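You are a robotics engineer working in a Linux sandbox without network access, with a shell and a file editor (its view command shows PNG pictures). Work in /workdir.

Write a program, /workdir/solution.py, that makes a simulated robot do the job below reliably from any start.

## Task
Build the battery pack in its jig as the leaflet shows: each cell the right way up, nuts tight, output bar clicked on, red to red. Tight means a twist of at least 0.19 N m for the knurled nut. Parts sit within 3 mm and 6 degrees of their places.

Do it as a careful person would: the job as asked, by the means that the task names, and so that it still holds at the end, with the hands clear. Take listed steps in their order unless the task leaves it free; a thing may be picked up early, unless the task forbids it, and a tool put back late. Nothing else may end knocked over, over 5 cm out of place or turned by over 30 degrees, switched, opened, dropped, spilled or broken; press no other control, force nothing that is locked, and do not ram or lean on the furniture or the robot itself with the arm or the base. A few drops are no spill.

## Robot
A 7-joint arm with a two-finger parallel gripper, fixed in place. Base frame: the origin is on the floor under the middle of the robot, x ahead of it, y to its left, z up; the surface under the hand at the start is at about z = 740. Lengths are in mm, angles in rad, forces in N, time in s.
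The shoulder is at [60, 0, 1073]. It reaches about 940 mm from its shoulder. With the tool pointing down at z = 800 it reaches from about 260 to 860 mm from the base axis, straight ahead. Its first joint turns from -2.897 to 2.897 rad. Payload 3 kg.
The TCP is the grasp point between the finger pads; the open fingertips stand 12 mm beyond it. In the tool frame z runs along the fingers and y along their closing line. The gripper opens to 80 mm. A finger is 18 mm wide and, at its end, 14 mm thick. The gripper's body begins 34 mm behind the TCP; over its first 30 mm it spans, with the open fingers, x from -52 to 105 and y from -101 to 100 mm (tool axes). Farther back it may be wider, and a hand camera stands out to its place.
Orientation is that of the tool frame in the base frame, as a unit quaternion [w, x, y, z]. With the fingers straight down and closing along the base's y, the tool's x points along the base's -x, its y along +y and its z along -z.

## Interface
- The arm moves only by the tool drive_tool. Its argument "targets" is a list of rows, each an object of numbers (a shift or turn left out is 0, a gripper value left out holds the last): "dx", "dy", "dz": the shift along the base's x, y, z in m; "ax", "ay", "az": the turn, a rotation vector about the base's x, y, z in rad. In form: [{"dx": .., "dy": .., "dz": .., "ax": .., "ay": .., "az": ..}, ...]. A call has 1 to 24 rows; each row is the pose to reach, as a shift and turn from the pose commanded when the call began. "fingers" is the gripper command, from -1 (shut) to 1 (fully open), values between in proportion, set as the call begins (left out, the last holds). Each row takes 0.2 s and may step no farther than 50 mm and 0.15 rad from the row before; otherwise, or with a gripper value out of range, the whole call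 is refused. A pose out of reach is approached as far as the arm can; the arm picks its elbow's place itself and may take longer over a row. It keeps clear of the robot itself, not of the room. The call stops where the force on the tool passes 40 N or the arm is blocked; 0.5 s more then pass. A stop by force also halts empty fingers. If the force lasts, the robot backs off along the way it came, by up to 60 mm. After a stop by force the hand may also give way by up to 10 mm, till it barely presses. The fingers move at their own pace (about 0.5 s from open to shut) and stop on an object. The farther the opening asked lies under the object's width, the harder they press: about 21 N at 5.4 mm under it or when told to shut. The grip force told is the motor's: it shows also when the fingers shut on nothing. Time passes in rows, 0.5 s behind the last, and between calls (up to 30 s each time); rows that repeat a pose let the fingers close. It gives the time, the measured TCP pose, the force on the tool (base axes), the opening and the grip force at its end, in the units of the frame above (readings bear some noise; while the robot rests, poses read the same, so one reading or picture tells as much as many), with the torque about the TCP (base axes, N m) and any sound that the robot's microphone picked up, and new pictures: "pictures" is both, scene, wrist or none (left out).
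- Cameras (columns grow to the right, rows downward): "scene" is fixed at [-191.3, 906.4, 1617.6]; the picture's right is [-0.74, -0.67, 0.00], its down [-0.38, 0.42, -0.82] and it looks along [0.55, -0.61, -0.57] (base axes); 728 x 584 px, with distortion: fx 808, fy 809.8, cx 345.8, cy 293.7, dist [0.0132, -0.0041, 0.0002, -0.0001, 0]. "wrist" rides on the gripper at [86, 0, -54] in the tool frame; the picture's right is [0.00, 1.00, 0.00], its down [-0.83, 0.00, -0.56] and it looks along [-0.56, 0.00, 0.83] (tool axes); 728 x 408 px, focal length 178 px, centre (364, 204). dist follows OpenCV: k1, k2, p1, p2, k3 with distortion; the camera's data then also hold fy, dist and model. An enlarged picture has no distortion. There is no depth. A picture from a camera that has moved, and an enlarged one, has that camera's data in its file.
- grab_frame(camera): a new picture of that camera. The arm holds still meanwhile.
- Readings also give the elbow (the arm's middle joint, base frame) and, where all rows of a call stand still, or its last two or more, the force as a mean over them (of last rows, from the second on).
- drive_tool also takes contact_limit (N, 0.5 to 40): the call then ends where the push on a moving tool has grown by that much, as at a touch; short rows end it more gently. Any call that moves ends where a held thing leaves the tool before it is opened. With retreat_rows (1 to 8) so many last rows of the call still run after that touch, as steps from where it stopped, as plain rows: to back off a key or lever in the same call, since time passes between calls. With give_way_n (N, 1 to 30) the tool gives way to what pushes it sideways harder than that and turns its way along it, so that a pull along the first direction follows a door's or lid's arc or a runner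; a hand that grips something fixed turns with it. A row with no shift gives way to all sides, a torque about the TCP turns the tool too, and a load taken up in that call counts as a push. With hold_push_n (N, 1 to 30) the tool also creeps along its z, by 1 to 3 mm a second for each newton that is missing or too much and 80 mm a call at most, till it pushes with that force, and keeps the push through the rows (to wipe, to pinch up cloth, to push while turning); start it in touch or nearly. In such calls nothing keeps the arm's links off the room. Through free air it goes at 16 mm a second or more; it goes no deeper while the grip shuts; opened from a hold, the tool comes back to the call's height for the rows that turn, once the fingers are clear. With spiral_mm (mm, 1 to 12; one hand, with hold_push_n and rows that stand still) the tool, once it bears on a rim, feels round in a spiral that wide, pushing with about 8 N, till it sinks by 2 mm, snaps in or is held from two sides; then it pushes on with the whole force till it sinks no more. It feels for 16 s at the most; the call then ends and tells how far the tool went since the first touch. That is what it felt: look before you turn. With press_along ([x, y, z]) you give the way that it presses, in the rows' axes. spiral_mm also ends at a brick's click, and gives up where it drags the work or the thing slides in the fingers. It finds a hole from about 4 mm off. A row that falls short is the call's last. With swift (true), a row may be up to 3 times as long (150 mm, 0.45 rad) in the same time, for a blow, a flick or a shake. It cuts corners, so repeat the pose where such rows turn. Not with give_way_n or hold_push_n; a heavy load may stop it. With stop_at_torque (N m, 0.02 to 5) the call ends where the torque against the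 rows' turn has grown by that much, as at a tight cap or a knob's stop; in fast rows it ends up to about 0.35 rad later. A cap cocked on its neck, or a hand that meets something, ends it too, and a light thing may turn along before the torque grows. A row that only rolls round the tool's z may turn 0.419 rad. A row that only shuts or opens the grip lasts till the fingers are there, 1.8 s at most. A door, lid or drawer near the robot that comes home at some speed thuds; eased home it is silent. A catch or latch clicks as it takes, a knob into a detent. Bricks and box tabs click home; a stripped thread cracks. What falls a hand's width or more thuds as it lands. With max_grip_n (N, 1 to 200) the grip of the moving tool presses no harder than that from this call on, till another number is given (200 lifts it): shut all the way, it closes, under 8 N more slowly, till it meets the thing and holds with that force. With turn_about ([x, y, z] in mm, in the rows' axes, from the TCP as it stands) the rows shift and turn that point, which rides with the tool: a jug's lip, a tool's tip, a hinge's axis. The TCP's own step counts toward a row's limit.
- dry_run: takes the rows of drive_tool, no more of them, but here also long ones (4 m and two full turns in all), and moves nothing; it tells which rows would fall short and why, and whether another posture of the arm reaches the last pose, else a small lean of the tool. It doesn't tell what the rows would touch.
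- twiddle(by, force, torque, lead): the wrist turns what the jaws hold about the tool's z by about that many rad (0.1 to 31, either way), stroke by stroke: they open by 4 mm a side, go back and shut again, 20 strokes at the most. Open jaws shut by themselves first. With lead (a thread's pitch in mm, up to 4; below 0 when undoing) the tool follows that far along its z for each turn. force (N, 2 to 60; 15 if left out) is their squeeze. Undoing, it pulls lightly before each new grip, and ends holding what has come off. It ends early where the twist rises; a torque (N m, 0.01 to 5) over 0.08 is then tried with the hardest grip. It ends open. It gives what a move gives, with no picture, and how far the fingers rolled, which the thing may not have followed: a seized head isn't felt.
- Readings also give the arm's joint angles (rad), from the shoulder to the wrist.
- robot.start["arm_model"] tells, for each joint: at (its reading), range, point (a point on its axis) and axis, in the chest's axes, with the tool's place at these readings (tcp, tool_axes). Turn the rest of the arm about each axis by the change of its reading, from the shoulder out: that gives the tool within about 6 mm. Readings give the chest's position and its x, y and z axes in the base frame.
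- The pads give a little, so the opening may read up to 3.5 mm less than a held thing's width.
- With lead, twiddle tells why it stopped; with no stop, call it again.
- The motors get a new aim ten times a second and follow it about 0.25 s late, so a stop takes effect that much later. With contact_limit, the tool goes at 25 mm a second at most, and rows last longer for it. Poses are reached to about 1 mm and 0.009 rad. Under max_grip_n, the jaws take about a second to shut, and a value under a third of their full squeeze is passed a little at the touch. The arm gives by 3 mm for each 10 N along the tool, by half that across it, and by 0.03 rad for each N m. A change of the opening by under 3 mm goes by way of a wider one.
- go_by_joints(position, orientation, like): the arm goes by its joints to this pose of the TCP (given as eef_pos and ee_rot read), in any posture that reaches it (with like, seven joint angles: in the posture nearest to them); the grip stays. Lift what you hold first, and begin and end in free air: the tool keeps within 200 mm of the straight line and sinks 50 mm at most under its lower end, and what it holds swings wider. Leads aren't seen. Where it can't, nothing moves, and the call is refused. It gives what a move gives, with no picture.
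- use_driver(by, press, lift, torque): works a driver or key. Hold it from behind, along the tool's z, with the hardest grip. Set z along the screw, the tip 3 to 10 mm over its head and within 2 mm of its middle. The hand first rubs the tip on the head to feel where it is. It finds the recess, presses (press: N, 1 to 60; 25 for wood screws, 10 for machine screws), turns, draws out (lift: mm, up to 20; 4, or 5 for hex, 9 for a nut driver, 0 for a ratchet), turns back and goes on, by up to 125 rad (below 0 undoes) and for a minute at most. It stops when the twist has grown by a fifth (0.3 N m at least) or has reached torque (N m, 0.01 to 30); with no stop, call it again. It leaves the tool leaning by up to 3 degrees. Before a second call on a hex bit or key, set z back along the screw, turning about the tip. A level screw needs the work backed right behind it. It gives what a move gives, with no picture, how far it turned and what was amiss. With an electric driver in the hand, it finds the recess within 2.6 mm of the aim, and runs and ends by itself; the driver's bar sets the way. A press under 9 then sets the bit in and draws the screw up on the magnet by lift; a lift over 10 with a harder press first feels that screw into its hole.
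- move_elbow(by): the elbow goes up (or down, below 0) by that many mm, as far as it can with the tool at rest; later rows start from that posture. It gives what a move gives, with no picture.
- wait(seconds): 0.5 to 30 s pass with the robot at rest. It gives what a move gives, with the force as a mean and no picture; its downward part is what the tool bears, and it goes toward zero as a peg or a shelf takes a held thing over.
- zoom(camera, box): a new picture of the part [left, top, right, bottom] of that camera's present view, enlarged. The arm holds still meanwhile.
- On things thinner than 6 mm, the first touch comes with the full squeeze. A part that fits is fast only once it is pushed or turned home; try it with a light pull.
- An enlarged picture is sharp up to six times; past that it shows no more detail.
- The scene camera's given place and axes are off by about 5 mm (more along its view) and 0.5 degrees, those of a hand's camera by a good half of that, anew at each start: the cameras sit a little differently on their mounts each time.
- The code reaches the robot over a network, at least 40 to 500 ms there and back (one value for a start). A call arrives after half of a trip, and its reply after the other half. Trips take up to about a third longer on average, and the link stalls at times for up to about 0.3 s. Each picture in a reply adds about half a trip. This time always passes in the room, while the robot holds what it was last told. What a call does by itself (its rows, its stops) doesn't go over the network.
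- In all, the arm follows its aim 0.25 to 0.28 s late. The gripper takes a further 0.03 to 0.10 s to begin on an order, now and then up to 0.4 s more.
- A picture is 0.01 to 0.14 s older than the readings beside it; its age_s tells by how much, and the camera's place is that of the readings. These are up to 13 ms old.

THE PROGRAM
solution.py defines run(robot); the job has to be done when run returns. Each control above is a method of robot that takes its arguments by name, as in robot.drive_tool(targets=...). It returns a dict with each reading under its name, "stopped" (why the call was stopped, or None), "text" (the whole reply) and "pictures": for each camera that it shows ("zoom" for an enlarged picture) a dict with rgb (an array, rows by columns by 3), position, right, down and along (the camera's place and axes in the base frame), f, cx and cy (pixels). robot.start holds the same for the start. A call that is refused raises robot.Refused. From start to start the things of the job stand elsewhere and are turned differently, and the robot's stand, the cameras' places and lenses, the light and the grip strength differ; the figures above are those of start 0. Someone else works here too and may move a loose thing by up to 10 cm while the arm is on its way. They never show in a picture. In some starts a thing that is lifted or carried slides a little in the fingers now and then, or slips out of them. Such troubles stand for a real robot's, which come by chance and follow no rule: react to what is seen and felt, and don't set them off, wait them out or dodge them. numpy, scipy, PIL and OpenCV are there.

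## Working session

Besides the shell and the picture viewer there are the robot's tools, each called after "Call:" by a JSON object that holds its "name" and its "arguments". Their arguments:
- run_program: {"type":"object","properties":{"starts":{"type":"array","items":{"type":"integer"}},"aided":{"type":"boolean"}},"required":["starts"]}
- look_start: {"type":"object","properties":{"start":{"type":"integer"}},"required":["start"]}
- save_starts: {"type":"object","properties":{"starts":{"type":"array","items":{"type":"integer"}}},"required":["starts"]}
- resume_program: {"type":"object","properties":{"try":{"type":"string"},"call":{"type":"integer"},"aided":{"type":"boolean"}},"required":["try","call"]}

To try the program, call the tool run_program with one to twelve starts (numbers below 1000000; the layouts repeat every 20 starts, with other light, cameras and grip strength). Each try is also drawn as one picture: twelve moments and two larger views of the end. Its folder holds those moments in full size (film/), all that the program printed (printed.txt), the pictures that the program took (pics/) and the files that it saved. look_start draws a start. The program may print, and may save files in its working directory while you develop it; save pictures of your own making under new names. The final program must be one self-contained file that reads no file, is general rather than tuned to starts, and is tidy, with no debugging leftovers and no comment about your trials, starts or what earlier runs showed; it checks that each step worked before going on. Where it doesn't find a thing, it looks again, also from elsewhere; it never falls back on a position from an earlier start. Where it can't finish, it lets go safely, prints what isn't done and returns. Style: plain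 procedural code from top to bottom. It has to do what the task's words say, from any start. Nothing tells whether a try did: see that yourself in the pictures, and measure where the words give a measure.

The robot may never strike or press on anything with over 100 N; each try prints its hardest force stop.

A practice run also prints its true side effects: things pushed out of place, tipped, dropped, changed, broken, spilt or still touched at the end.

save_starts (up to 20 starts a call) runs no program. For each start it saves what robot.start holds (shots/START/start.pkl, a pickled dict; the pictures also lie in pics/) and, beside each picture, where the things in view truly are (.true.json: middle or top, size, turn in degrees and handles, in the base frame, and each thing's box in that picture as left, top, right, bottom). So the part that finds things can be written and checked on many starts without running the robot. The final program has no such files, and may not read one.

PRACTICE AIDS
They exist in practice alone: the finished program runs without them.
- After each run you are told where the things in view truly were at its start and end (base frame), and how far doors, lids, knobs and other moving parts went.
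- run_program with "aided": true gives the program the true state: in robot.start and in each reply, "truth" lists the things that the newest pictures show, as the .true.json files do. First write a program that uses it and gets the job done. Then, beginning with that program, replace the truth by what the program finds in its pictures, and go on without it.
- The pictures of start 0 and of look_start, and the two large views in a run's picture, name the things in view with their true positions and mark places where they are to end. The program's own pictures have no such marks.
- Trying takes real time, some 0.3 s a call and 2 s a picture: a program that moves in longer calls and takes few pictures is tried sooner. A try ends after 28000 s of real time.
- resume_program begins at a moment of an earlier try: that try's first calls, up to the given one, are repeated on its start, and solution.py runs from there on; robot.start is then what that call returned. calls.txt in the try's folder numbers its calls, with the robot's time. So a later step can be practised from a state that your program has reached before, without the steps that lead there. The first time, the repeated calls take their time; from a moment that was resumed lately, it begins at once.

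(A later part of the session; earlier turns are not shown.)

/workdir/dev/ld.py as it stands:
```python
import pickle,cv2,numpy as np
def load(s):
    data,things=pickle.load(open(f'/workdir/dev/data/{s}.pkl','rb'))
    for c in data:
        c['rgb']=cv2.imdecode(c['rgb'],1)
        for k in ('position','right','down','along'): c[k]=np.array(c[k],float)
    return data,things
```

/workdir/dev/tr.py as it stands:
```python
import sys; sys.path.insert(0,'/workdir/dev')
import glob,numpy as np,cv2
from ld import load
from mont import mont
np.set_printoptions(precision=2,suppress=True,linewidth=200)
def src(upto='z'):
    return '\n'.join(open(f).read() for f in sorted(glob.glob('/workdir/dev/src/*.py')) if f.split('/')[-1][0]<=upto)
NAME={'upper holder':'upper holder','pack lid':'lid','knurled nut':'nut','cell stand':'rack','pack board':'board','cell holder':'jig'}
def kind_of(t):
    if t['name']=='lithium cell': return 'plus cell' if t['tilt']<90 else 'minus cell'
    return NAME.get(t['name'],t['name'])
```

```bash
cd /workdir; grep -n -E "DROP|!!|survey ->|pin_down ->|clear_way|plan_grasp ->" runs/022_start6/log.txt | awk -F'[][ ]' '$2>=160 && $2<=205' | cut -c1-1300; echo; grep -n -E "DROP|!!|survey ->|pin_down ->|clear_way|plan_grasp ->" runs/022_start12/log.txt | awk -F'[][ ]' '$2>=132 && $2<=305' | cut -c1-700
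```

```text
343:[163 302s] DROP minus cell [592. 135. 930.] from jig [ 22.  15. 190.]
347:[166 306s] !! insert the minus cell is not in the fingers
364:[180 325s] survey -> leaflet [806.3 145.1 739.9] tilt 0.0 yaw -4.2 ; rack [441.  341.3 740.3] tilt 0.4 yaw 72.2 ; lid [ 696.3 -145.7  754.2] tilt 0.3 yaw 88.7 err [-0.7 -0.7  0.8] true tilt 0 yaw -91.0; upper holder [683.1 199.6 739.9] tilt 0.6 yaw 89.1 err [ 0.2 -0.4 -0.1] true tilt 0 yaw 89.0; output bar [627.8 -91.1 745.3] tilt 0.6 yaw 88.7 err [-0.3 -1.1 -0.2] true tilt 0 yaw -91.0; blue bus bar [393.4 -52.4 739.8] tilt 0.2 yaw 101.5 err [-0.6 -1.3  0.3] true tilt 0 yaw 103.0; red bus bar [ 401.1 -241.2  740.5] tilt 0.2 yaw 110.6 err [-0.9 -0.2  1. ] true tilt 0 yaw -69.0; black bus bar [ 559.4 -142.6  746.1] tilt 0.1 yaw 88.7 err [-0.6 -0.6  0.6] true tilt 0 yaw -91.0; minus cell [489.3 400.1 744.4] tilt 0.1 yaw 2.1 err [-0.7 -0.9 -0.3] true tilt 180 yaw -108.0; minus cell [420.9 372.7 744.3] tilt 0.3 yaw -3.5 err [-0.9 -0.3 -0.4] true tilt 180 yaw -108.0; nut [ 627.4 -223.3  745.3] tilt 0.2 yaw -6.2 err [-0.6 -1.3 -0.2] true tilt 0 yaw 168.0; nut [ 697.  -346.3  740.1] tilt 0.1 yaw -13.8 err [-1.  -0.2  0.6] true tilt 0 yaw 59.0; minus cell [593.2 131.  760.6] tilt 14.9 yaw -7.2 err [ 0.2 -1.7  0.7] true tilt 165 yaw -131.0 (14.5s)
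370:[184 346s] pin_down -> (np.True_, '[592.8 130.6 760.4] tilt 14.2 yaw -43.5 err [ 0.2 -1.9  0.6] true tilt 165 yaw -131.0') (0.1s)
373:[184 346s] plan_grasp -> None (12.3s)
374:[184 346s] clear_way minus cell
376:[184 346s] plan_grasp -> None (10.7s)
378:[184 346s] !! pick the hand cannot get at the minus cell
395:[198 388s] survey -> minus cell [592.8 130.6 760.4] tilt 14.2 yaw -140.0 err [ 0.2 -1.9  0.6] true tilt 165 yaw -131.0; leaflet [806.2 148.3 739.8] tilt 0.0 yaw -3.4 ; rack [441.1 341.1 740.5] tilt 0.5 yaw 72.2 ; lid [ 696.2 -145.6  754.3] tilt 0.3 yaw 88.6 err [-0.8 -0.6  0.9] true tilt 0 yaw -91.0; upper holder [683.1 199.5 740.1] tilt 0.5 yaw 89.1 err [ 0.1 -0.5  0.1] true tilt 0 yaw 89.0; output bar [627.7 -91.1 745.6] tilt 0.5 yaw 88.6 err [-0.5 -1.1  0.1] true tilt 0 yaw -91.0; blue bus bar [393.2 -52.2 740.6] tilt 0.3 yaw 103.0 err [-0.7 -1.2  1.1] true tilt 0 yaw 103.0; red bus bar [ 401.4 -241.3  740.7] tilt 0.0 yaw 110.8 err [-0.6 -0.2  1.2] true tilt 0 yaw -69.0; black bus bar [ 559.4 -142.5  746.5] tilt 0.1 yaw 88.7 err [-0.6 -0.5  1. ] true tilt 0 yaw -91.0; minus cell [489.5 400.2 744.2] tilt 0.1 yaw 1.6 err [-0.5 -0.8 -0.5] true tilt 180 yaw -108.0; minus cell [421.9 372.5 744.5] tilt 0.2 yaw 1.0 err [-0.2 -0.6 -0.2] true tilt 180 yaw -108.0; nut [ 627.3 -223.2  745.7] tilt 0.2 yaw -2.3 err [-0.7 -1.2  0.2] true tilt 0 yaw 168.0; nut [ 697.1 -346.5  739.8] tilt 0.1 yaw -13.7 err [-0.9 -0.5  0.3] true tilt 0 yaw 59.0 (7.7s)
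400:[202 402s] pin_down -> (np.True_, '[592.5 130.7 760.5] tilt 14.2 yaw -178.1 err [-0.1 -1.9  0.7] true tilt 165 yaw -131.0') (0.0s)
403:[202 402s] plan_grasp -> None (11.1s)
404:[202 402s] clear_way minus cell
406:[202 402s] plan_grasp -> None (11.1s)
408:[202 402s] !! pick the hand cannot get at the minus cell

284:[146 317s] survey -> leaflet [854.6 257.2 739.6] tilt 0.0 yaw 1.1 ; rack [621.  425.2 739.8] tilt 0.2 yaw 90.0 ; lid [761.7 -92.3 753.8] tilt 0.1 yaw 85.9 err [ 0.7 -0.3  0.3] true tilt 0 yaw -94.0; upper holder [762.5 241.  739.8] tilt 0.5 yaw 98.0 err [ 1.6  0.  -0.2] true tilt 0 yaw 98.0; output bar [695.5 -34.3 745.3] tilt 0.3 yaw 86.0 err [ 0.5  0.7 -0.2] true tilt 0 yaw -94.0; blue bus bar [462.3  42.9 740.1] tilt 0.3 yaw -1.7 err [ 0.4 -0.1  0.6] true tilt 0 yaw 178.0; red bus bar [ 613.1 -191.9  746. ] tilt 0.1 yaw 162.5 err [1.1 0.1 0.5] true tilt 0 yaw 163.0; black bus bar [565.4 -79.  743.3] tilt 1.6 yaw 76.3 err [ 1.1  0.1 -0.2] true tilt 7 yaw -103.0; minus cell [649.3 496. 
305:[150 353s] pin_down -> (np.False_, '[634.6 197.6 735.4] tilt 22.6 yaw -7.0 err [ -1.7  -0.3 -17.3] true tilt 0 yaw -169.0') (0.7s)
322:[164 376s] survey -> leaflet [853.8 259.2 739.6] tilt 0.0 yaw 1.6 ; rack [620.9 424.9 739.9] tilt 0.2 yaw 90.1 ; lid [761.5 -92.3 753.9] tilt 0.1 yaw 86.0 err [ 0.5 -0.3  0.4] true tilt 0 yaw -94.0; upper holder [762.4 240.9 739.8] tilt 0.4 yaw 98.0 err [ 1.5 -0.1 -0.2] true tilt 0 yaw 98.0; output bar [695.5 -34.5 745.3] tilt 0.3 yaw 86.0 err [ 0.4  0.5 -0.2] true tilt 0 yaw -94.0; blue bus bar [462.6  43.  740.1] tilt 0.1 yaw -1.8 err [ 0.6 -0.   0.6] true tilt 0 yaw 178.0; red bus bar [ 613.  -191.9  746.1] tilt 0.1 yaw 162.7 err [1.1 0.1 0.6] true tilt 0 yaw 163.0; black bus bar [565.5 -78.9 743.8] tilt 2.5 yaw 76.8 err [0.9 0.2 0.3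] true tilt 7 yaw -103.0; minus cell [649.2 354.8 74
344:[168 413s] pin_down -> (np.True_, '[599.5 154.4 750.8] tilt 1.8 yaw 34.1 err [-0.  -0.7  0.8] true tilt 0 yaw -152.0') (0.7s)
347:[168 413s] plan_grasp -> at [ 0.   0.  65.2] pitch 0 open 33 [600.4 156.2 816. ] twist 60 lean 2 (0.6s)
355:[170 420s] !! pick the plus cell is no longer where it was
372:[184 441s] survey -> plus cell [599.5 154.4 750.8] tilt 1.8 yaw 16.0 err [-0.  -0.7  0.8] true tilt 0 yaw -152.0; minus cell [582.3 216.7 769.8] tilt 84.3 yaw -62.4 err [ 17.4   6.5 -11.7] true tilt 0 yaw 66.0; leaflet [854.4 258.3 739.6] tilt 0.0 yaw 1.6 ; rack [621.  425.2 739.5] tilt 0.3 yaw 90.0 ; lid [761.8 -92.4 753.5] tilt 0.2 yaw 86.0 err [ 0.8 -0.4  0. ] true tilt 0 yaw -94.0; upper holder [762.6 240.9 739.6] tilt 0.4 yaw 98.0 err [ 1.6 -0.1 -0.4] true tilt 0 yaw 98.0; output bar [695.6 -34.5 745.1] tilt 0.3 yaw 86.0 err [ 0.6  0.5 -0.4] true tilt 0 yaw -94.0; blue bus bar [462.4  43.1 739.8] tilt 0.2 yaw -1.7 err [0.4 0.1 0.3] true tilt 0 yaw 178.0; red bus bar [ 613.1 -192.1  
379:[188 456s] pin_down -> (np.True_, '[601.5 156.3 751.5] tilt 0.6 yaw 13.1 err [1.1 0.5 1.5] true tilt 0 yaw -152.0') (0.1s)
382:[188 456s] plan_grasp -> at [ 0.  -0.  65.2] pitch 0 open 33 [600.9 156.6 816.7] twist 30 lean 1 (0.6s)
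392:[192 463s] !! pick the plus cell is no longer where it was
409:[206 485s] survey -> plus cell [601.5 156.3 751.5] tilt 0.6 yaw 16.1 err [1.1 0.5 1.5] true tilt 0 yaw -152.0; minus cell [582.3 216.7 769.8] tilt 84.3 yaw -62.4 err [ 17.4   6.5 -11.7] true tilt 0 yaw 66.0; leaflet [854.5 257.3 739.6] tilt 0.0 yaw 1.2 ; rack [621.2 425.1 739.6] tilt 0.3 yaw 89.9 ; lid [761.7 -92.2 753.7] tilt 0.2 yaw 86.0 err [ 0.7 -0.2  0.3] true tilt 0 yaw -94.0; upper holder [762.4 240.9 739.9] tilt 0.5 yaw 97.9 err [ 1.5 -0.1 -0.1] true tilt 0 yaw 98.0; output bar [695.6 -34.3 745.3] tilt 0.3 yaw 86.0 err [ 0.5  0.7 -0.2] true tilt 0 yaw -94.0; blue bus bar [462.8  42.9 740. ] tilt 0.1 yaw -1.5 err [ 0.8 -0.1  0.5] true tilt 0 yaw 178.0; red bus bar [ 613.3 -191.9  
431:[210 500s] pin_down -> (np.True_, '[601.4 156.5 750.5] tilt 0.7 yaw 11.6 err [1.  0.5 0.4] true tilt 0 yaw -152.0') (0.7s)
434:[210 500s] plan_grasp -> at [ 0.   0.  65.2] pitch 0 open 33 [600.6 156.5 815.7] twist -0 lean 1 (0.9s)
443:[213 505s] !! pick the plus cell is no longer where it was
460:[227 528s] survey -> plus cell [601.4 156.5 750.5] tilt 0.7 yaw 16.1 err [1.  0.5 0.4] true tilt 0 yaw -152.0; minus cell [582.3 216.7 769.8] tilt 84.3 yaw -62.4 err [ 17.4   6.5 -11.7] true tilt 0 yaw 66.0; leaflet [853.9 259.4 739.6] tilt 0.0 yaw 1.6 ; rack [620.9 425.  739.7] tilt 0.2 yaw 90.0 ; lid [761.4 -92.3 753.9] tilt 0.1 yaw 86.0 err [ 0.4 -0.3  0.5] true tilt 0 yaw -94.0; upper holder [762.4 240.9 739.8] tilt 0.4 yaw 98.0 err [ 1.4 -0.1 -0.2] true tilt 0 yaw 98.0; output bar [695.4 -34.5 745.3] tilt 0.4 yaw 86.0 err [ 0.3  0.5 -0.2] true tilt 0 yaw -94.0; blue bus bar [462.3  42.9 740.1] tilt 0.3 yaw -2.0 err [ 0.3 -0.1  0.6] true tilt 0 yaw 178.0; red bus bar [ 612.9 -191.9  
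482:[231 544s] pin_down -> (np.True_, '[601.2 156.4 750.8] tilt 0.6 yaw 14.1 err [0.8 0.5 0.7] true tilt 0 yaw -152.0') (0.7s)
485:[231 544s] plan_grasp -> at [ 0.   0.  65.2] pitch 0 open 33 [600.5 156.5 816. ] twist 90 lean 1 (0.7s)
495:[235 553s] !! pick the plus cell is no longer where it was
512:[249 575s] survey -> plus cell [601.2 156.4 750.8] tilt 0.6 yaw 16.1 err [0.8 0.5 0.7] true tilt 0 yaw -152.0; minus cell [582.3 216.7 769.8] tilt 84.3 yaw -62.4 err [ 17.4   6.5 -11.7] true tilt 0 yaw 66.0; leaflet [854.4 258.6 739.6] tilt 0.0 yaw 1.6 ; rack [621.1 425.3 739.6] tilt 0.2 yaw 89.9 ; lid [761.7 -92.1 753.7] tilt 0.1 yaw 86.0 err [ 0.7 -0.1  0.2] true tilt 0 yaw -94.0; upper holder [762.4 241.1 740. ] tilt 0.5 yaw 97.9 err [ 1.5  0.1 -0. ] true tilt 0 yaw 98.0; output bar [695.6 -34.3 745.3] tilt 0.3 yaw 86.0 err [ 0.5  0.7 -0.2] true tilt 0 yaw -94.0; blue bus bar [462.5  43.3 740.1] tilt 0.2 yaw -1.8 err [0.5 0.3 0.6] true tilt 0 yaw 178.0; red bus bar [ 613.1 -191.8  745
520:[253 590s] pin_down -> (np.True_, '[600.7 156.5 751. ] tilt 0.3 yaw 12.4 err [0.6 0.4 1. ] true tilt 0 yaw -152.0') (0.1s)
523:[253 590s] plan_grasp -> at [ 0.  -0.  65.2] pitch 0 open 33 [600.5 156.3 816.2] twist -105 lean 0 (0.6s)
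532:[256 597s] !! pick the plus cell is no longer where it was
549:[270 620s] survey -> plus cell [600.7 156.5 751. ] tilt 0.3 yaw 16.1 err [0.6 0.4 1. ] true tilt 0 yaw -152.0; minus cell [582.3 216.7 769.8] tilt 84.3 yaw -62.4 err [ 17.4   6.5 -11.7] true tilt 0 yaw 66.0; leaflet [854.6 256.9 739.6] tilt 0.0 yaw 1.0 ; rack [621.1 425.1 739.7] tilt 0.3 yaw 90.0 ; lid [761.7 -92.3 753.8] tilt 0.1 yaw 86.0 err [ 0.7 -0.3  0.3] true tilt 0 yaw -94.0; upper holder [762.5 240.9 739.8] tilt 0.5 yaw 97.9 err [ 1.5 -0.1 -0.2] true tilt 0 yaw 98.0; output bar [695.5 -34.4 745.4] tilt 0.3 yaw 86.0 err [ 0.4  0.6 -0.1] true tilt 0 yaw -94.0; blue bus bar [462.6  42.9 739.8] tilt 0.1 yaw -1.8 err [ 0.6 -0.1  0.3] true tilt 0 yaw 178.0; red bus bar [ 613.2 -192.1  
571:[274 636s] pin_down -> (np.True_, '[601.  156.6 750.6] tilt 0.5 yaw 16.1 err [0.8 0.5 0.6] true tilt 0 yaw -152.0') (0.7s)
574:[274 636s] plan_grasp -> at [ 0.   0.  65.2] pitch 0 open 33 [600.5 156.4 815.8] twist -75 lean 0 (0.6s)
654:[301 687s] pin_down -> (np.True_, '[584.8 218.8 757.5] tilt 70.6 yaw -79.2 err [ 17.9   4.9 -15.8] true tilt 0 yaw 66.0') (1.1s)
657:[301 687s] plan_grasp -> None (13.5s)
658:[301 687s] clear_way minus cell
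660:[301 687s] plan_grasp -> None (11.8s)
662:[301 687s] !! pick the hand cannot get at the minus cell
```

```bash
cd /workdir; export OMP_NUM_THREADS=1; python3 dev/rv.py /tmp/a.png 4 300 022_start6:pin_down:184 022_start12:pin_down:301 022_start12:pin_down:168 022_start12:pick:170 2>&1 | tail -3; sed -n 276,356p runs/022_start12/log.txt | cut -c1-260 | grep -v "survey ->"
```

```text
[143 314s]     . drive 6 {} [400.0, 367.6, 1078.4] F [0.3, 0.0, -0.1] gap 79.5 
[145 317s]     . drive 10 {} [522.7, 132.7, 1082.4] F [-0.5, -0.6, -0.7] gap 79.5 
[146 317s] survey
[146 317s]   fit find_leaflet [136, 138, 140, 142, 144, 146] leaflet 0.91 moved [ 1.9 -3.1  0. ] [-0.   0.   2.3] [854.7 257.2 739.6] tilt 0.0 yaw 1.1 
[146 317s]   fit find_leaflet [136, 138, 140, 142, 144, 146] leaflet 0.91 moved [13.9 -3.1  0. ] [-0.   0.  -1.1] [854.6 257.2 739.6] tilt 0.0 yaw 1.2 
[146 317s]   fit find_leaflet [136, 138, 140, 142, 144, 146] leaflet 0.91 moved [ 1.9 16.8  0. ] [-0.   0.  -4.6] [854.7 257.1 739.6] tilt 0.0 yaw 1.2 
[146 317s]   fit find_leaflet [136, 138, 140, 142, 144, 146] leaflet 0.92 moved [ 1.9 -3.1  0. ] [-0.   0.   5.7] [854.6 257.2 739.6] tilt 0.0 yaw 1.1 
[146 317s]   fit find_leaflet [136, 138, 140, 142, 144, 146] leaflet 0.91 moved [ 1.9 -3.1  0. ] [-0.   0.  -1.1] [854.7 257.2 739.6] tilt 0.0 yaw 1.2 
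[147 350s]     . drive 10 {} [667.9, 168.0, 990.0] F [-0.2, -0.3, 0.0] gap 79.5 
[149 353s]     . drive 11 {} [638.0, 252.6, 989.1] F [-0.4, -0.7, 0.3] gap 79.5 
[150 353s] pin_down plus cell
[150 353s]   fit pin_down [148, 150] plus cell 0.33 moved [ 1.7  0.7 -7.6] [ 1.2 -1.4  0.5] [597.2 198.7 743.8] tilt 59.3 yaw -17.3 err [-14.9  -8.1 -23.3] true tilt 0 yaw -169.0
[150 353s]   fit pin_down [148, 150] plus cell 0.41 moved [-5.7 -8.8  9.9] [-5.1 14.   8.7] [586.2 199.6 765.4] tilt 75.4 yaw -43.8 err [ 19.5  -5.  -10.8] true tilt 0 yaw 66.0
[150 353s]   fit pin_down [148, 150] plus cell 0.38 moved [ 3.7 -0.7 -0.1] [-1.5 -7.4  0.5] [649.2 208.  742.1] tilt 8.0 yaw -7.0 err [ 2.7 -0.1 -8.3] true tilt 0 yaw -169.0
[150 353s]   fit pin_down [148, 150] plus cell 0.38 moved [-16.9  -6.    1. ] [-5.3 14.6  5.5] [622.4 214.  734.4] tilt 27.1 yaw -2.6 err [ -4.2   0.1 -19.5] true tilt 0 yaw -169.0
[150 353s]   fit pin_down [148, 150] plus cell 0.39 moved [-3.1  0.8  2.6] [0.2 2.4 0.5] [623.9 205.7 734.3] tilt 24.1 yaw -10.5 err [ -3.8  -3.5 -18.8] true tilt 0 yaw -169.0
[150 353s]   fit pin_down [148, 150] plus cell 0.48 moved [-0.8 -1.1  0.6] [-2.9 -0.1  1.8] [634.6 197.6 735.4] tilt 22.6 yaw -7.0 err [ -1.7  -0.3 -17.3] true tilt 0 yaw -169.0
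[150 353s]   fit pin_down [148, 150] plus cell 0.47 moved [-3.6  3.7 -0.2] [4.3 1.3 0.5] [649.  200.3 736.9] tilt 15.2 yaw -8.1 err [  3.6  -1.2 -14.4] true tilt 0 yaw -169.0
[150 353s]   fit pin_down [148, 150] plus cell 0.24 moved [-1.7 -0.2  5.5] [ 2.4  0.7 -3.1] [641.1 212.8 748.4] tilt 21.8 yaw -8.7 err [-13.9   1.7  -4.1] true tilt 0 yaw -169.0
[150 353s]   fit pin_down [148, 150] plus cell 0.36 moved [-4.8  3.5 -1. ] [1.1 0.7 3.2] [649.3 226.9 737.4] tilt 18.1 yaw -3.6 err [  3.4   6.7 -14.4] true tilt 0 yaw -169.0
[150 353s]   fit pin_down [148, 150] plus cell 0.45 moved [-14.3  -2.9   1.2] [-1.3 10.2  6.8] [624.4 227.8 736.5] tilt 42.5 yaw 2.4 err [ -2.5  -0.4 -22.8] true tilt 0 yaw -169.0
[150 353s]   fit pin_down [148, 150] plus cell 0.44 moved [-1.8  4.9  3.5] [ 3.6  4.2 -1.8] [608.  222.6 747.1] tilt 46.1 yaw 7.3 err [-10.4   3.7 -13.7] true tilt 0 yaw -169.0
[150 353s]   fit pin_down [148, 150] plus cell 0.40 moved [ 4.5  6.8 -2.9] [ 5.2 -4.2 -2. ] [615.2 200.8 740.6] tilt 33.8 yaw -15.3 err [ -7.8  -5.3 -15.3] true tilt 0 yaw -169.0
[150 353s]   fit pin_down [148, 150] plus cell 0.43 moved [ 1.8 -0.   0.4] [-2.  -1.8  1.6] [633.1 179.3 747.7] tilt 40.5 yaw -8.3 err [ -2.5  -9.  -10.7] true tilt 0 yaw -169.0
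[150 353s]   fit pin_down [148, 150] plus cell 0.25 moved [4.  0.2 1.7] [-1.6 -1.9  2.7] [653.2 190.2 739.2] tilt 43.9 yaw 1.4 err [  1.6   2.5 -20.7] true tilt 0 yaw -169.0
[150 353s]   fit pin_down [148, 150] plus cell 0.23 moved [ 1.6  1.7 -1.1] [-1.4 -2.7 -1. ] [658.2 206.  742.8] tilt 41.8 yaw 2.4 err [ -6.1   3.  -16.2] true tilt 0 yaw -169.0
[150 353s]   fit pin_down [148, 150] plus cell 0.34 moved [4.9 2.5 4.2] [ 1.  -8.8  2.4] [654.5 219.6 750.4] tilt 49.2 yaw -22.1 err [-13.    2.4 -11.8] true tilt 0 yaw -169.0
[150 353s]   fit pin_down [148, 150] plus cell 0.25 moved [-7.8 -2.2 -3.1] [-2.8  4.4  4.7] [640.7 220.  742. ] tilt 35.5 yaw -12.3 err [ -9.3  -8.6 -14.5] true tilt 0 yaw -169.0
[150 353s] pin_down -> (np.False_, '[634.6 197.6 735.4] tilt 22.6 yaw -7.0 err [ -1.7  -0.3 -17.3] true tilt 0 yaw -169.0') (0.7s)
[150 353s] recover 2
[150 353s] unwind
[151 356s]     . drive 3 {} [638.1, 252.5, 989.1] F [-0.8, 0.4, -0.7] gap 79.5 
[152 358s]     . go_by 0 {} [479.8, -271.5, 1079.7] F [0.1, -0.1, 0.5] gap 79.5 
[153 361s]     . drive 4 {'fingers': 1.0} [479.8, -272.5, 1079.7] F [-0.1, 0.0, 0.2] gap 79.5 
[155 363s]     . drive 6 {} [590.3, -358.4, 1080.2] F [-0.2, -0.4, 0.1] gap 79.5 
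[157 367s]     . drive 14 {} [698.8, -10.6, 1080.1] F [-0.3, 0.4, 0.0] gap 79.5 
[159 371s]     . drive 13 {} [607.1, 330.5, 1082.6] F [0.1, 0.1, 0.6] gap 79.5 
[161 373s]     . drive 6 {} [501.4, 241.6, 1077.4] F [0.1, 0.1, 0.5] gap 79.5 
[163 376s]     . drive 10 {} [537.1, -16.4, 1077.9] F [-0.1, -0.5, 0.1] gap 79.5 
[164 376s] survey
[164 376s]   fit find_leaflet [154, 156, 158, 160, 162, 164] leaflet 0.74 moved [ 1.  -5.2  0. ] [-0.  -0.   2.3] [853.7 255.1 739.6] tilt 0.0 yaw 1.1 
[164 376s]   fit find_leaflet [154, 156, 158, 160, 162, 164] leaflet 0.90 moved [ 1.1 -1.   0. ] [ 0.   0.  -0.7] [853.8 259.2 739.6] tilt 0.0 yaw 1.6 
[164 376s]   fit find_leaflet [154, 156, 158, 160, 162, 164] leaflet 0.76 moved [13. -6.  0.] [-0. -0. -1.] [853.7 254.3 739.6] tilt 0.0 yaw 1.3 
[164 376s]   fit find_leaflet [154, 156, 158, 160, 162, 164] leaflet 0.85 moved [ 1.  12.2  0. ] [ 0.  -0.  -4.3] [853.8 252.5 739.6] tilt 0.0 yaw 1.5 
[164 376s]   fit find_leaflet [154, 156, 158, 160, 162, 164] leaflet 0.75 moved [12.9 -5.1  0. ] [-0.  -0.   2.2] [853.6 255.2 739.6] tilt 0.0 yaw 1.1 
[165 410s]     . drive 13 {} [630.3, 111.6, 991.4] F [0.4, 0.2, -0.2] gap 79.5 
[167 413s]     . drive 11 {} [606.2, 199.0, 990.8] F [0.1, 0.5, 0.1] gap 79.5 
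[168 413s] pin_down plus cell
[168 413s]   fit pin_down [166, 168] plus cell 0.36 moved [ 3.1 -2.5 -0.4] [-1.6 -2.9  0.1] [584.6 137.8 753.2] tilt 19.4 yaw 36.7 err [-7.5 -9.7  1.1] true tilt 0 yaw -152.0
[168 413s]   fit pin_down [166, 168] plus cell 0.38 moved [ 1.  -0.7 -2.4] [-0.1 -1.3 -1.6] [585.1 144.3 748.2] tilt 17.9 yaw 32.5 err [-6.1 -5.6 -3.6] true tilt 0 yaw -152.0
[168 413s]   fit pin_down [166, 168] plus cell 0.70 moved [ 0.6  1.  -1.6] [ 0.6  0.2 -3.5] [599.5 154.4 750.8] tilt 1.8 yaw 34.1 err [-0.  -0.7  0.8] true tilt 0 yaw -152.0
[168 413s]   fit pin_down [166, 168] plus cell 0.38 moved [-0.5 -3.9 -1.4] [-3.9 -0.8 -1.8] [589.  168.5 751.8] tilt 13.9 yaw 40.0 err [-5.8  5.9  0.7] true tilt 0 yaw -152.0
[168 413s]   fit pin_down [166, 168] plus cell 0.39 moved [-3.2  0.2  3. ] [0.8 2.7 0.5] [578.5 155.  752.6] tilt 20.0 yaw 43.8 err [-9.5 -0.2  0.4] true tilt 0 yaw -152.0
[168 413s]   fit pin_down [166, 168] plus cell 0.56 moved [ 1.1 -0.3  1.4] [ 0.1 -2.5  0.9] [593.9 138.2 751. ] tilt 17.0 yaw 36.3 err [-2.3 -8.4 -0.6] true tilt 0 yaw -152.0
[168 413s]   fit pin_down [166, 168] plus cell 0.35 moved [-3.2  1.8  1.2] [ 1.2  2.4 -0.3] [608.8 139.  754.5] tilt 17.1 yaw 37.8 err [ 4.4 -7.7  2.9] true tilt 0 yaw -152.0
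[168 413s]   fit pin_down [166, 168] plus cell 0.39 moved [-5.4 -5.6 -0.1] [-5.7  6.   1.3] [605.  151.3 749.4] tilt 14.1 yaw 41.9 err [-2.8 -1.4 -1.7] true tilt 0 yaw -152.0
[168 413s]   fit pin_down [166, 168] plus cell 0.54 moved [-12.3 -13.8  -3.3] [-12.8  11.3  -9. ] [599.  159.4 755.7] tilt 1.6 yaw 27.5 err [-1.   2.4  5.6] true tilt 0 yaw -152.0
[168 413s]   fit pin_down [166, 168] plus cell 0.24 moved [-0.6 -1.9  1.4] [-0.3 -1.6  2.2] [584.5 181.4 758.2] tilt 38.4 yaw 41.2 err [-4.5  6.7  0.6] true tilt 0 yaw -152.0
[168 413s]   fit pin_down [166, 168] plus cell 0.34 moved [-0.   0.6  1. ] [ 0.5  0.7 -0.9] [561.6 168.6 758.7] tilt 40.2 yaw 48.8 err [-16.8   5.9   0.4] true tilt 0 yaw -152.0
[168 413s]   fit pin_down [166, 168] plus cell 0.35 moved [-2.6 -4.7 -0.3] [-4.5  3.2  4.3] [560.9 135.2 758.7] tilt 43.2 yaw 43.8 err [-18.3  -9.1  -0.9] true tilt 0 yaw -152.0
[168 413s]   fit pin_down [166, 168] plus cell 0.50 moved [ 3.4  4.3 -5.8] [ 6.1 -6.1 -1.4] [586.7 127.2 749.2] tilt 29.9 yaw 26.9 err [ -5.9 -13.1  -5.5] true tilt 0 yaw -152.0
[168 413s]   fit pin_down [166, 168] plus cell 0.40 moved [-3.4  1.2 -6.1] [ 2.5  2.8 -1.9] [606.8 125.7 746.2] tilt 35.6 yaw 31.0 err [  1.5 -10.7 -10.4] true tilt 0 yaw -152.0
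[168 413s]   fit pin_down [166, 168] plus cell 0.27 moved [-0.3  2.8 -5.5] [2.3 1.8 1.4] [608.7 154.  747.2] tilt 36.5 yaw 46.4 err [-11.1   4.5  -9.7] true tilt 0 yaw -152.0
[168 413s]   fit pin_down [166, 168] plus cell 0.26 moved [-0.6  1.4 -0.7] [ 1.6  0.8 -0.4] [610.5 161.3 752.8] tilt 41.0 yaw 38.3 err [-10.8  -3.1  -5.8] true tilt 0 yaw -152.0
[168 413s]   fit pin_down [166, 168] plus cell 0.36 moved [ 2.9  2.1 -1.3] [ 2.6 -0.8 -4.8] [607.3 164.2 757.7] tilt 38.4 yaw 19.1 err [-6.4 -8.7  0.1] true tilt 0 yaw -152.0
[168 413s]   fit pin_down [166, 168] plus cell 0.00 moved [0. 0. 0.] [0. 0. 0.] [600.1 155.6 750.8] tilt 0.0 yaw 34.1 err [ 0.1 -0.4  0.8] true tilt 0 yaw -152.0
[168 413s] pin_down -> (np.True_, '[599.5 154.4 750.8] tilt 1.8 yaw 34.1 err [-0.  -0.7  0.8] true tilt 0 yaw -152.0') (0.7s)
[168 413s]   seated False [-42.2  -2.4   1.3]
[168 413s] plan_grasp plus cell
[168 413s] plan_grasp -> at [ 0.   0.  65.2] pitch 0 open 33 [600.4 156.2 816. ] twist 60 lean 2 (0.6s)
[168 413s] pick plus cell (array([[-0.5 , -0.87,  0.  ,  0.  ],
       [-0.87,  0.5 ,  0.  ,  0.  ],
       [-0.  , -0.  , -1.  , 65.2 ],
       [ 0.  ,  0.  ,  0.  ,  1.  ]]), 33, 21)
[169 420s]     . drive 20 {} [601.3, 157.0, 854.4] F [-0.4, 0.5, -0.7] gap 79.5 
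[169 420s]   settled 0 [ 0.9  0.8 -1.6] [ 0.  0. -3.]
[170 420s]   fit pick [170] plus cell 0.00 moved [0. 0. 0.] [0. 0. 0.] [599.5 154.4 750.8] tilt 1.8 yaw 16.0 err [-0.  -0.7  0.8] true tilt 0 yaw -152.0
[170 420s] !! pick the plus cell is no longer where it was
[170 420s] recover 3
```

View /tmp/a.png

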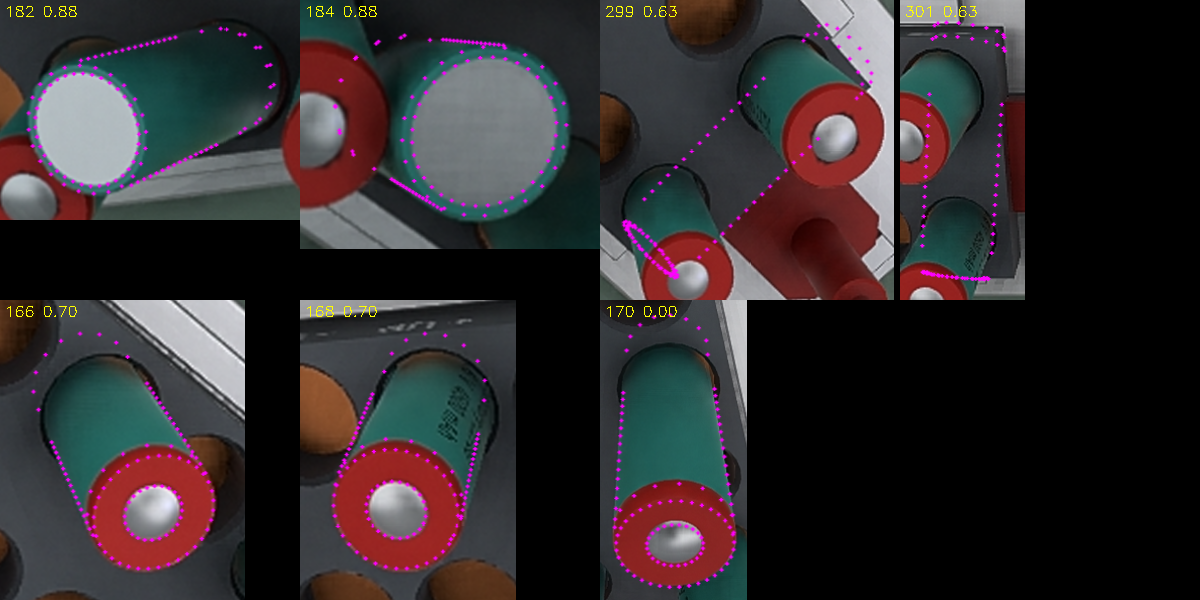

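```bash
cd /workdir; export OMP_NUM_THREADS=1; lg(){ awk -F'[][ ]' -v a=$2 -v b=$3 '/^\[/ && $2>=a && $2<=b' runs/022_start$1/log.txt; }; lg 4 712 721 | grep -v -E "survey|find_leaflet" | cut -c1-230;  lg 4 721 957 | grep -E "plan_grasp ->|pin_down ->|contact_limit" | cut -c1-200 | head -16; echo; lg 15 730 790 | grep -E "pin_down ->|fit pick|plan_grasp ->|!!" | cut -c1-220; echo;  lg 9 615 620 | grep -E "pin_down ->|seated|fit pick|plan_grasp ->|!!" | cut -c1-220; lg 4 988 992 | grep -E "pin_down ->|seated|fit pick|plan_grasp ->|!!" | cut -c1-220;  lg 4 1173 1177 | grep -E "pin_down ->|seated|fit pick|plan_grasp ->|!!" | cut -c1-220; python3 dev/rv.py /tmp/a.png 4 300 022_start4:pin_down:715 022_start15:pin_down:734 022_start15:pick:738 022_start9:pin_down:619 022_start4:pin_down:992 2>&1 | tail -3
```

```text
[712 1357s]     . drive 14 {} [767.2, -45.3, 989.1] F [0.0, 0.2, 1.1] gap 79.7 
[714 1360s]     . drive 12 {} [756.6, -132.8, 989.3] F [0.1, -0.4, 0.3] gap 79.7 
[715 1360s] pin_down lid
[715 1360s]   fit pin_down [713, 715] lid 0.96 moved [-3.3 -0.1  0.3] [-3.8 19.4 -0.6] [730.8 -85.3 759.4] tilt 20.1 yaw 98.9 err [-0.3  0.9  0.8] true tilt 20 yaw -81.0
[715 1360s] pin_down -> (np.True_, '[730.8 -85.3 759.4] tilt 20.1 yaw 98.9 err [-0.3  0.9  0.8] true tilt 20 yaw -81.0') (0.0s)
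[715 1360s]   seated False [ 111.5 -205.7  -67.2]
[715 1360s] plan_grasp lid
[715 1360s] plan_grasp -> at [-72.   -0.   12.7] pitch 0 open 46 [ 746.2 -155.5  772.7] twist 111 lean 20 (2.2s)
[715 1360s] pick lid (array([[ -1. ,  -0. ,   0. , -72. ],
[716 1367s]     . drive 24 {} [747.4, -155.2, 814.2] F [0.5, 0.1, 0.4] gap 79.7 
[717 1368s]     . drive 1 {} [747.5, -155.2, 813.6] F [-0.9, -0.2, 0.0] gap 79.7 
[717 1368s]   settled 0 [1.3 0.3 0.9] [-1.  1.  0.]
[718 1368s]   fit pick [718] lid 1.00 moved [ 0.3 -0.3 -0. ] [0.  0.1 0.1] [731.1 -85.6 759.4] tilt 20.1 yaw 99.0 err [-0.1  0.6  0.7] true tilt 20 yaw -81.0
[718 1368s]   fit pick [713, 715, 718] lid 0.97 moved [ 0.1 -0.  -0.3] [ 0.1 -0.1  0.1] [730.9 -85.3 759.1] tilt 20.0 yaw 99.0 err [-0.2  0.9  0.5] true tilt 20 yaw -81.0
[719 1369s]     . drive 4 {'fingers': 0.1499999999999999} [747.5, -155.2, 813.7] F [-0.2, 0.5, -0.8] gap 45.8 
[719 1369s]   settled 0 [1.1 0.4 1.5] [-4.  3. -1.]
[720 1372s]     . drive 9 {'contact_limit': 5} [745.7, -154.7, 778.2] F [0.1, -0.1, 0.3] gap 45.8 stopped in row 9: the force on the tool changed by as much as was asked; the commanded pose now lies on the row's line, as far along
[720 1372s] !! pick something is in the way at the lid
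[720 1372s] recover 2
[720 1372s] unwind
[721 1374s]     . drive 9 {} [746.3, -154.7, 989.7] F [0.9, -0.5, 0.5] gap 45.8 
[738 1404s] pin_down -> (np.True_, '[731.9 -85.9 759.3] tilt 20.0 yaw 98.9 err [-0.3  0.2  0.7] true tilt 20 yaw -81.0') (0.1s)
[738 1404s] plan_grasp -> at [-72.    0.   12.7] pitch 0 open 46 [ 747.2 -156.2  772.5] twist -68 lean 20 (2.9s)
[743 1417s]     . drive 9 {'contact_limit': 5} [748.3, -156.0, 778.3] F [-0.1, -0.4, 0.3] gap 45.8 stopped in row 9: the force on the tool changed by as much as was asked; the commanded pose now lies 
[761 1447s] pin_down -> (np.True_, '[732.2 -85.9 759.6] tilt 20.1 yaw 98.9 err [-1.   0.3  0.9] true tilt 20 yaw -81.0') (0.1s)
[761 1447s] plan_grasp -> at [-72.   -0.   12.7] pitch 0 open 46 [ 747.6 -156.1  772.7] twist 111 lean 20 (5.0s)
[767 1461s]     . drive 9 {'contact_limit': 5} [748.5, -155.9, 778.2] F [1.6, -0.4, 0.1] gap 46.0 stopped in row 9: the force on the tool changed by as much as was asked; the commanded pose now lies o
[785 1493s] pin_down -> (np.True_, '[733.  -86.1 759.1] tilt 19.9 yaw 98.9 err [-1.1  0.1  0.5] true tilt 20 yaw -81.0') (0.0s)
[785 1493s] plan_grasp -> at [-72.    0.   12.7] pitch 0 open 46 [ 748.3 -156.3  772.3] twist -69 lean 20 (2.4s)
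[791 1507s]     . drive 9 {'contact_limit': 5} [746.5, -156.8, 778.1] F [-0.3, 0.7, 0.8] gap 46.1 stopped in row 9: the force on the tool changed by as much as was asked; the commanded pose now lies o
[809 1539s] pin_down -> (np.True_, '[734.4 -86.  759.1] tilt 19.9 yaw 98.9 err [-0.7  0.2  0.5] true tilt 20 yaw -81.0') (0.1s)
[809 1539s] plan_grasp -> at [-72.    0.   12.7] pitch 0 open 46 [ 749.8 -156.2  772.3] twist 111 lean 20 (5.1s)
[815 1554s]     . drive 9 {'contact_limit': 5} [751.3, -154.8, 778.2] F [0.1, 0.8, 0.4] gap 46.1 stopped in row 9: the force on the tool changed by as much as was asked; the commanded pose now lies on
[833 1586s] pin_down -> (np.True_, '[734.7 -85.8 759. ] tilt 19.9 yaw 98.9 err [-0.5  0.4  0.4] true tilt 20 yaw -81.0') (0.0s)
[833 1586s] plan_grasp -> at [-72.    0.   12.7] pitch 0 open 46 [ 750.  -156.   772.2] twist -69 lean 20 (2.9s)
[839 1601s]     . drive 9 {'contact_limit': 5} [751.0, -157.1, 778.5] F [0.0, 0.6, 1.3] gap 45.7 stopped in row 9: the force on the tool changed by as much as was asked; the commanded pose now lies on
[857 1632s] pin_down -> (np.True_, '[736.3 -85.7 758.9] tilt 19.9 yaw 98.8 err [-0.9  0.5  0.3] true tilt 20 yaw -81.0') (0.1s)

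[734 1401s] pin_down -> (np.True_, '[569.6 -19.6 750.2] tilt 33.3 yaw 25.4 err [-4.5 -0.8 -2.5] true tilt 90 yaw -90.0') (0.9s)
[734 1401s] plan_grasp -> at [-0.34 -0.09 17.99] pitch 2 open 36.8 [578.8 -22.5 765.4] twist 1 lean 31 (3.6s)
[738 1409s]   fit pick [738] nut 0.44 moved [ 0.3 -0.3  0.4] [ 0.3 -0.1 -0.1] [569.9 -20.  750.6] tilt 33.3 yaw -16.6 err [-4.2 -1.2 -2.1] true tilt 90 yaw -90.0
[738 1409s] !! pick the nut is no longer where it was
[756 1438s] pin_down -> (np.True_, '[569.5 -19.4 750.4] tilt 33.4 yaw 11.0 err [-4.5 -0.6 -2.4] true tilt 90 yaw -90.0') (0.5s)
[756 1438s] plan_grasp -> at [-2.04 -0.55 14.58] pitch 23 open 36.8 [575.4 -21.8 763.7] twist -2 lean 13 (2.7s)
[758 1445s]   fit pick [758] nut 0.29 moved [ 0.6  0.1 -0. ] [ 0.1  0.1 -0. ] [570.1 -19.2 750.4] tilt 33.6 yaw -17.5 err [-3.9 -0.5 -2.4] true tilt 90 yaw -90.0
[758 1445s] !! pick the nut is no longer where it was
[776 1472s] pin_down -> (np.True_, '[574.2 -20.8 748.4] tilt 0.0 yaw 15.2 err [-3.8 -0.8 -3.1] true tilt 90 yaw -90.0') (0.9s)
[776 1472s] plan_grasp -> at [ 0.  0. 15.] pitch 0 open 36.8 [574.2 -20.8 763.4] twist 45 lean 0 (0.1s)
[778 1475s]   fit pick [778] nut 0.29 moved [1.  0.1 0.1] [-0.2  0.4  0. ] [575.2 -20.7 748.5] tilt 0.5 yaw -2.3 err [-2.7 -0.7 -3. ] true tilt 90 yaw -90.0
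[778 1475s] !! pick the nut is no longer where it was

[619 1198s] pin_down -> (np.True_, '[619.5 107.7 754.7] tilt 104.8 yaw -52.1 err [ 41.2 -44.  -92.2] true tilt 0 yaw 38.0') (2.2s)
[619 1198s]   seated False [ 50.  -44.2 -79.8]
[619 1198s] plan_grasp -> None (18.6s)
[619 1198s] plan_grasp -> None (18.7s)
[619 1198s] !! pick the hand cannot get at the nut
[992 1895s] pin_down -> (np.True_, '[652.7  77.2 763.5] tilt 80.0 yaw -24.4 err [ 40.1  39.2 -80.2] true tilt 0 yaw -45.0') (1.7s)
[992 1895s]   seated False [ 33.4  38.8 -71. ]
[992 1895s] plan_grasp -> None (34.0s)
[992 1895s] plan_grasp -> None (19.2s)
[992 1895s] !! pick the hand cannot get at the nut
[1177 2520s] pin_down -> (np.True_, '[653.   77.3 762.7] tilt 79.6 yaw -5.5 err [ 40.4  39.3 -80.9] true tilt 0 yaw -45.0') (0.1s)
[1177 2520s]   seated False [  33.7 -125.   -72. ]
[1177 2520s] plan_grasp -> None (19.5s)
[1177 2520s] plan_grasp -> None (18.6s)
[1177 2520s] !! pick the hand cannot get at the nut
```

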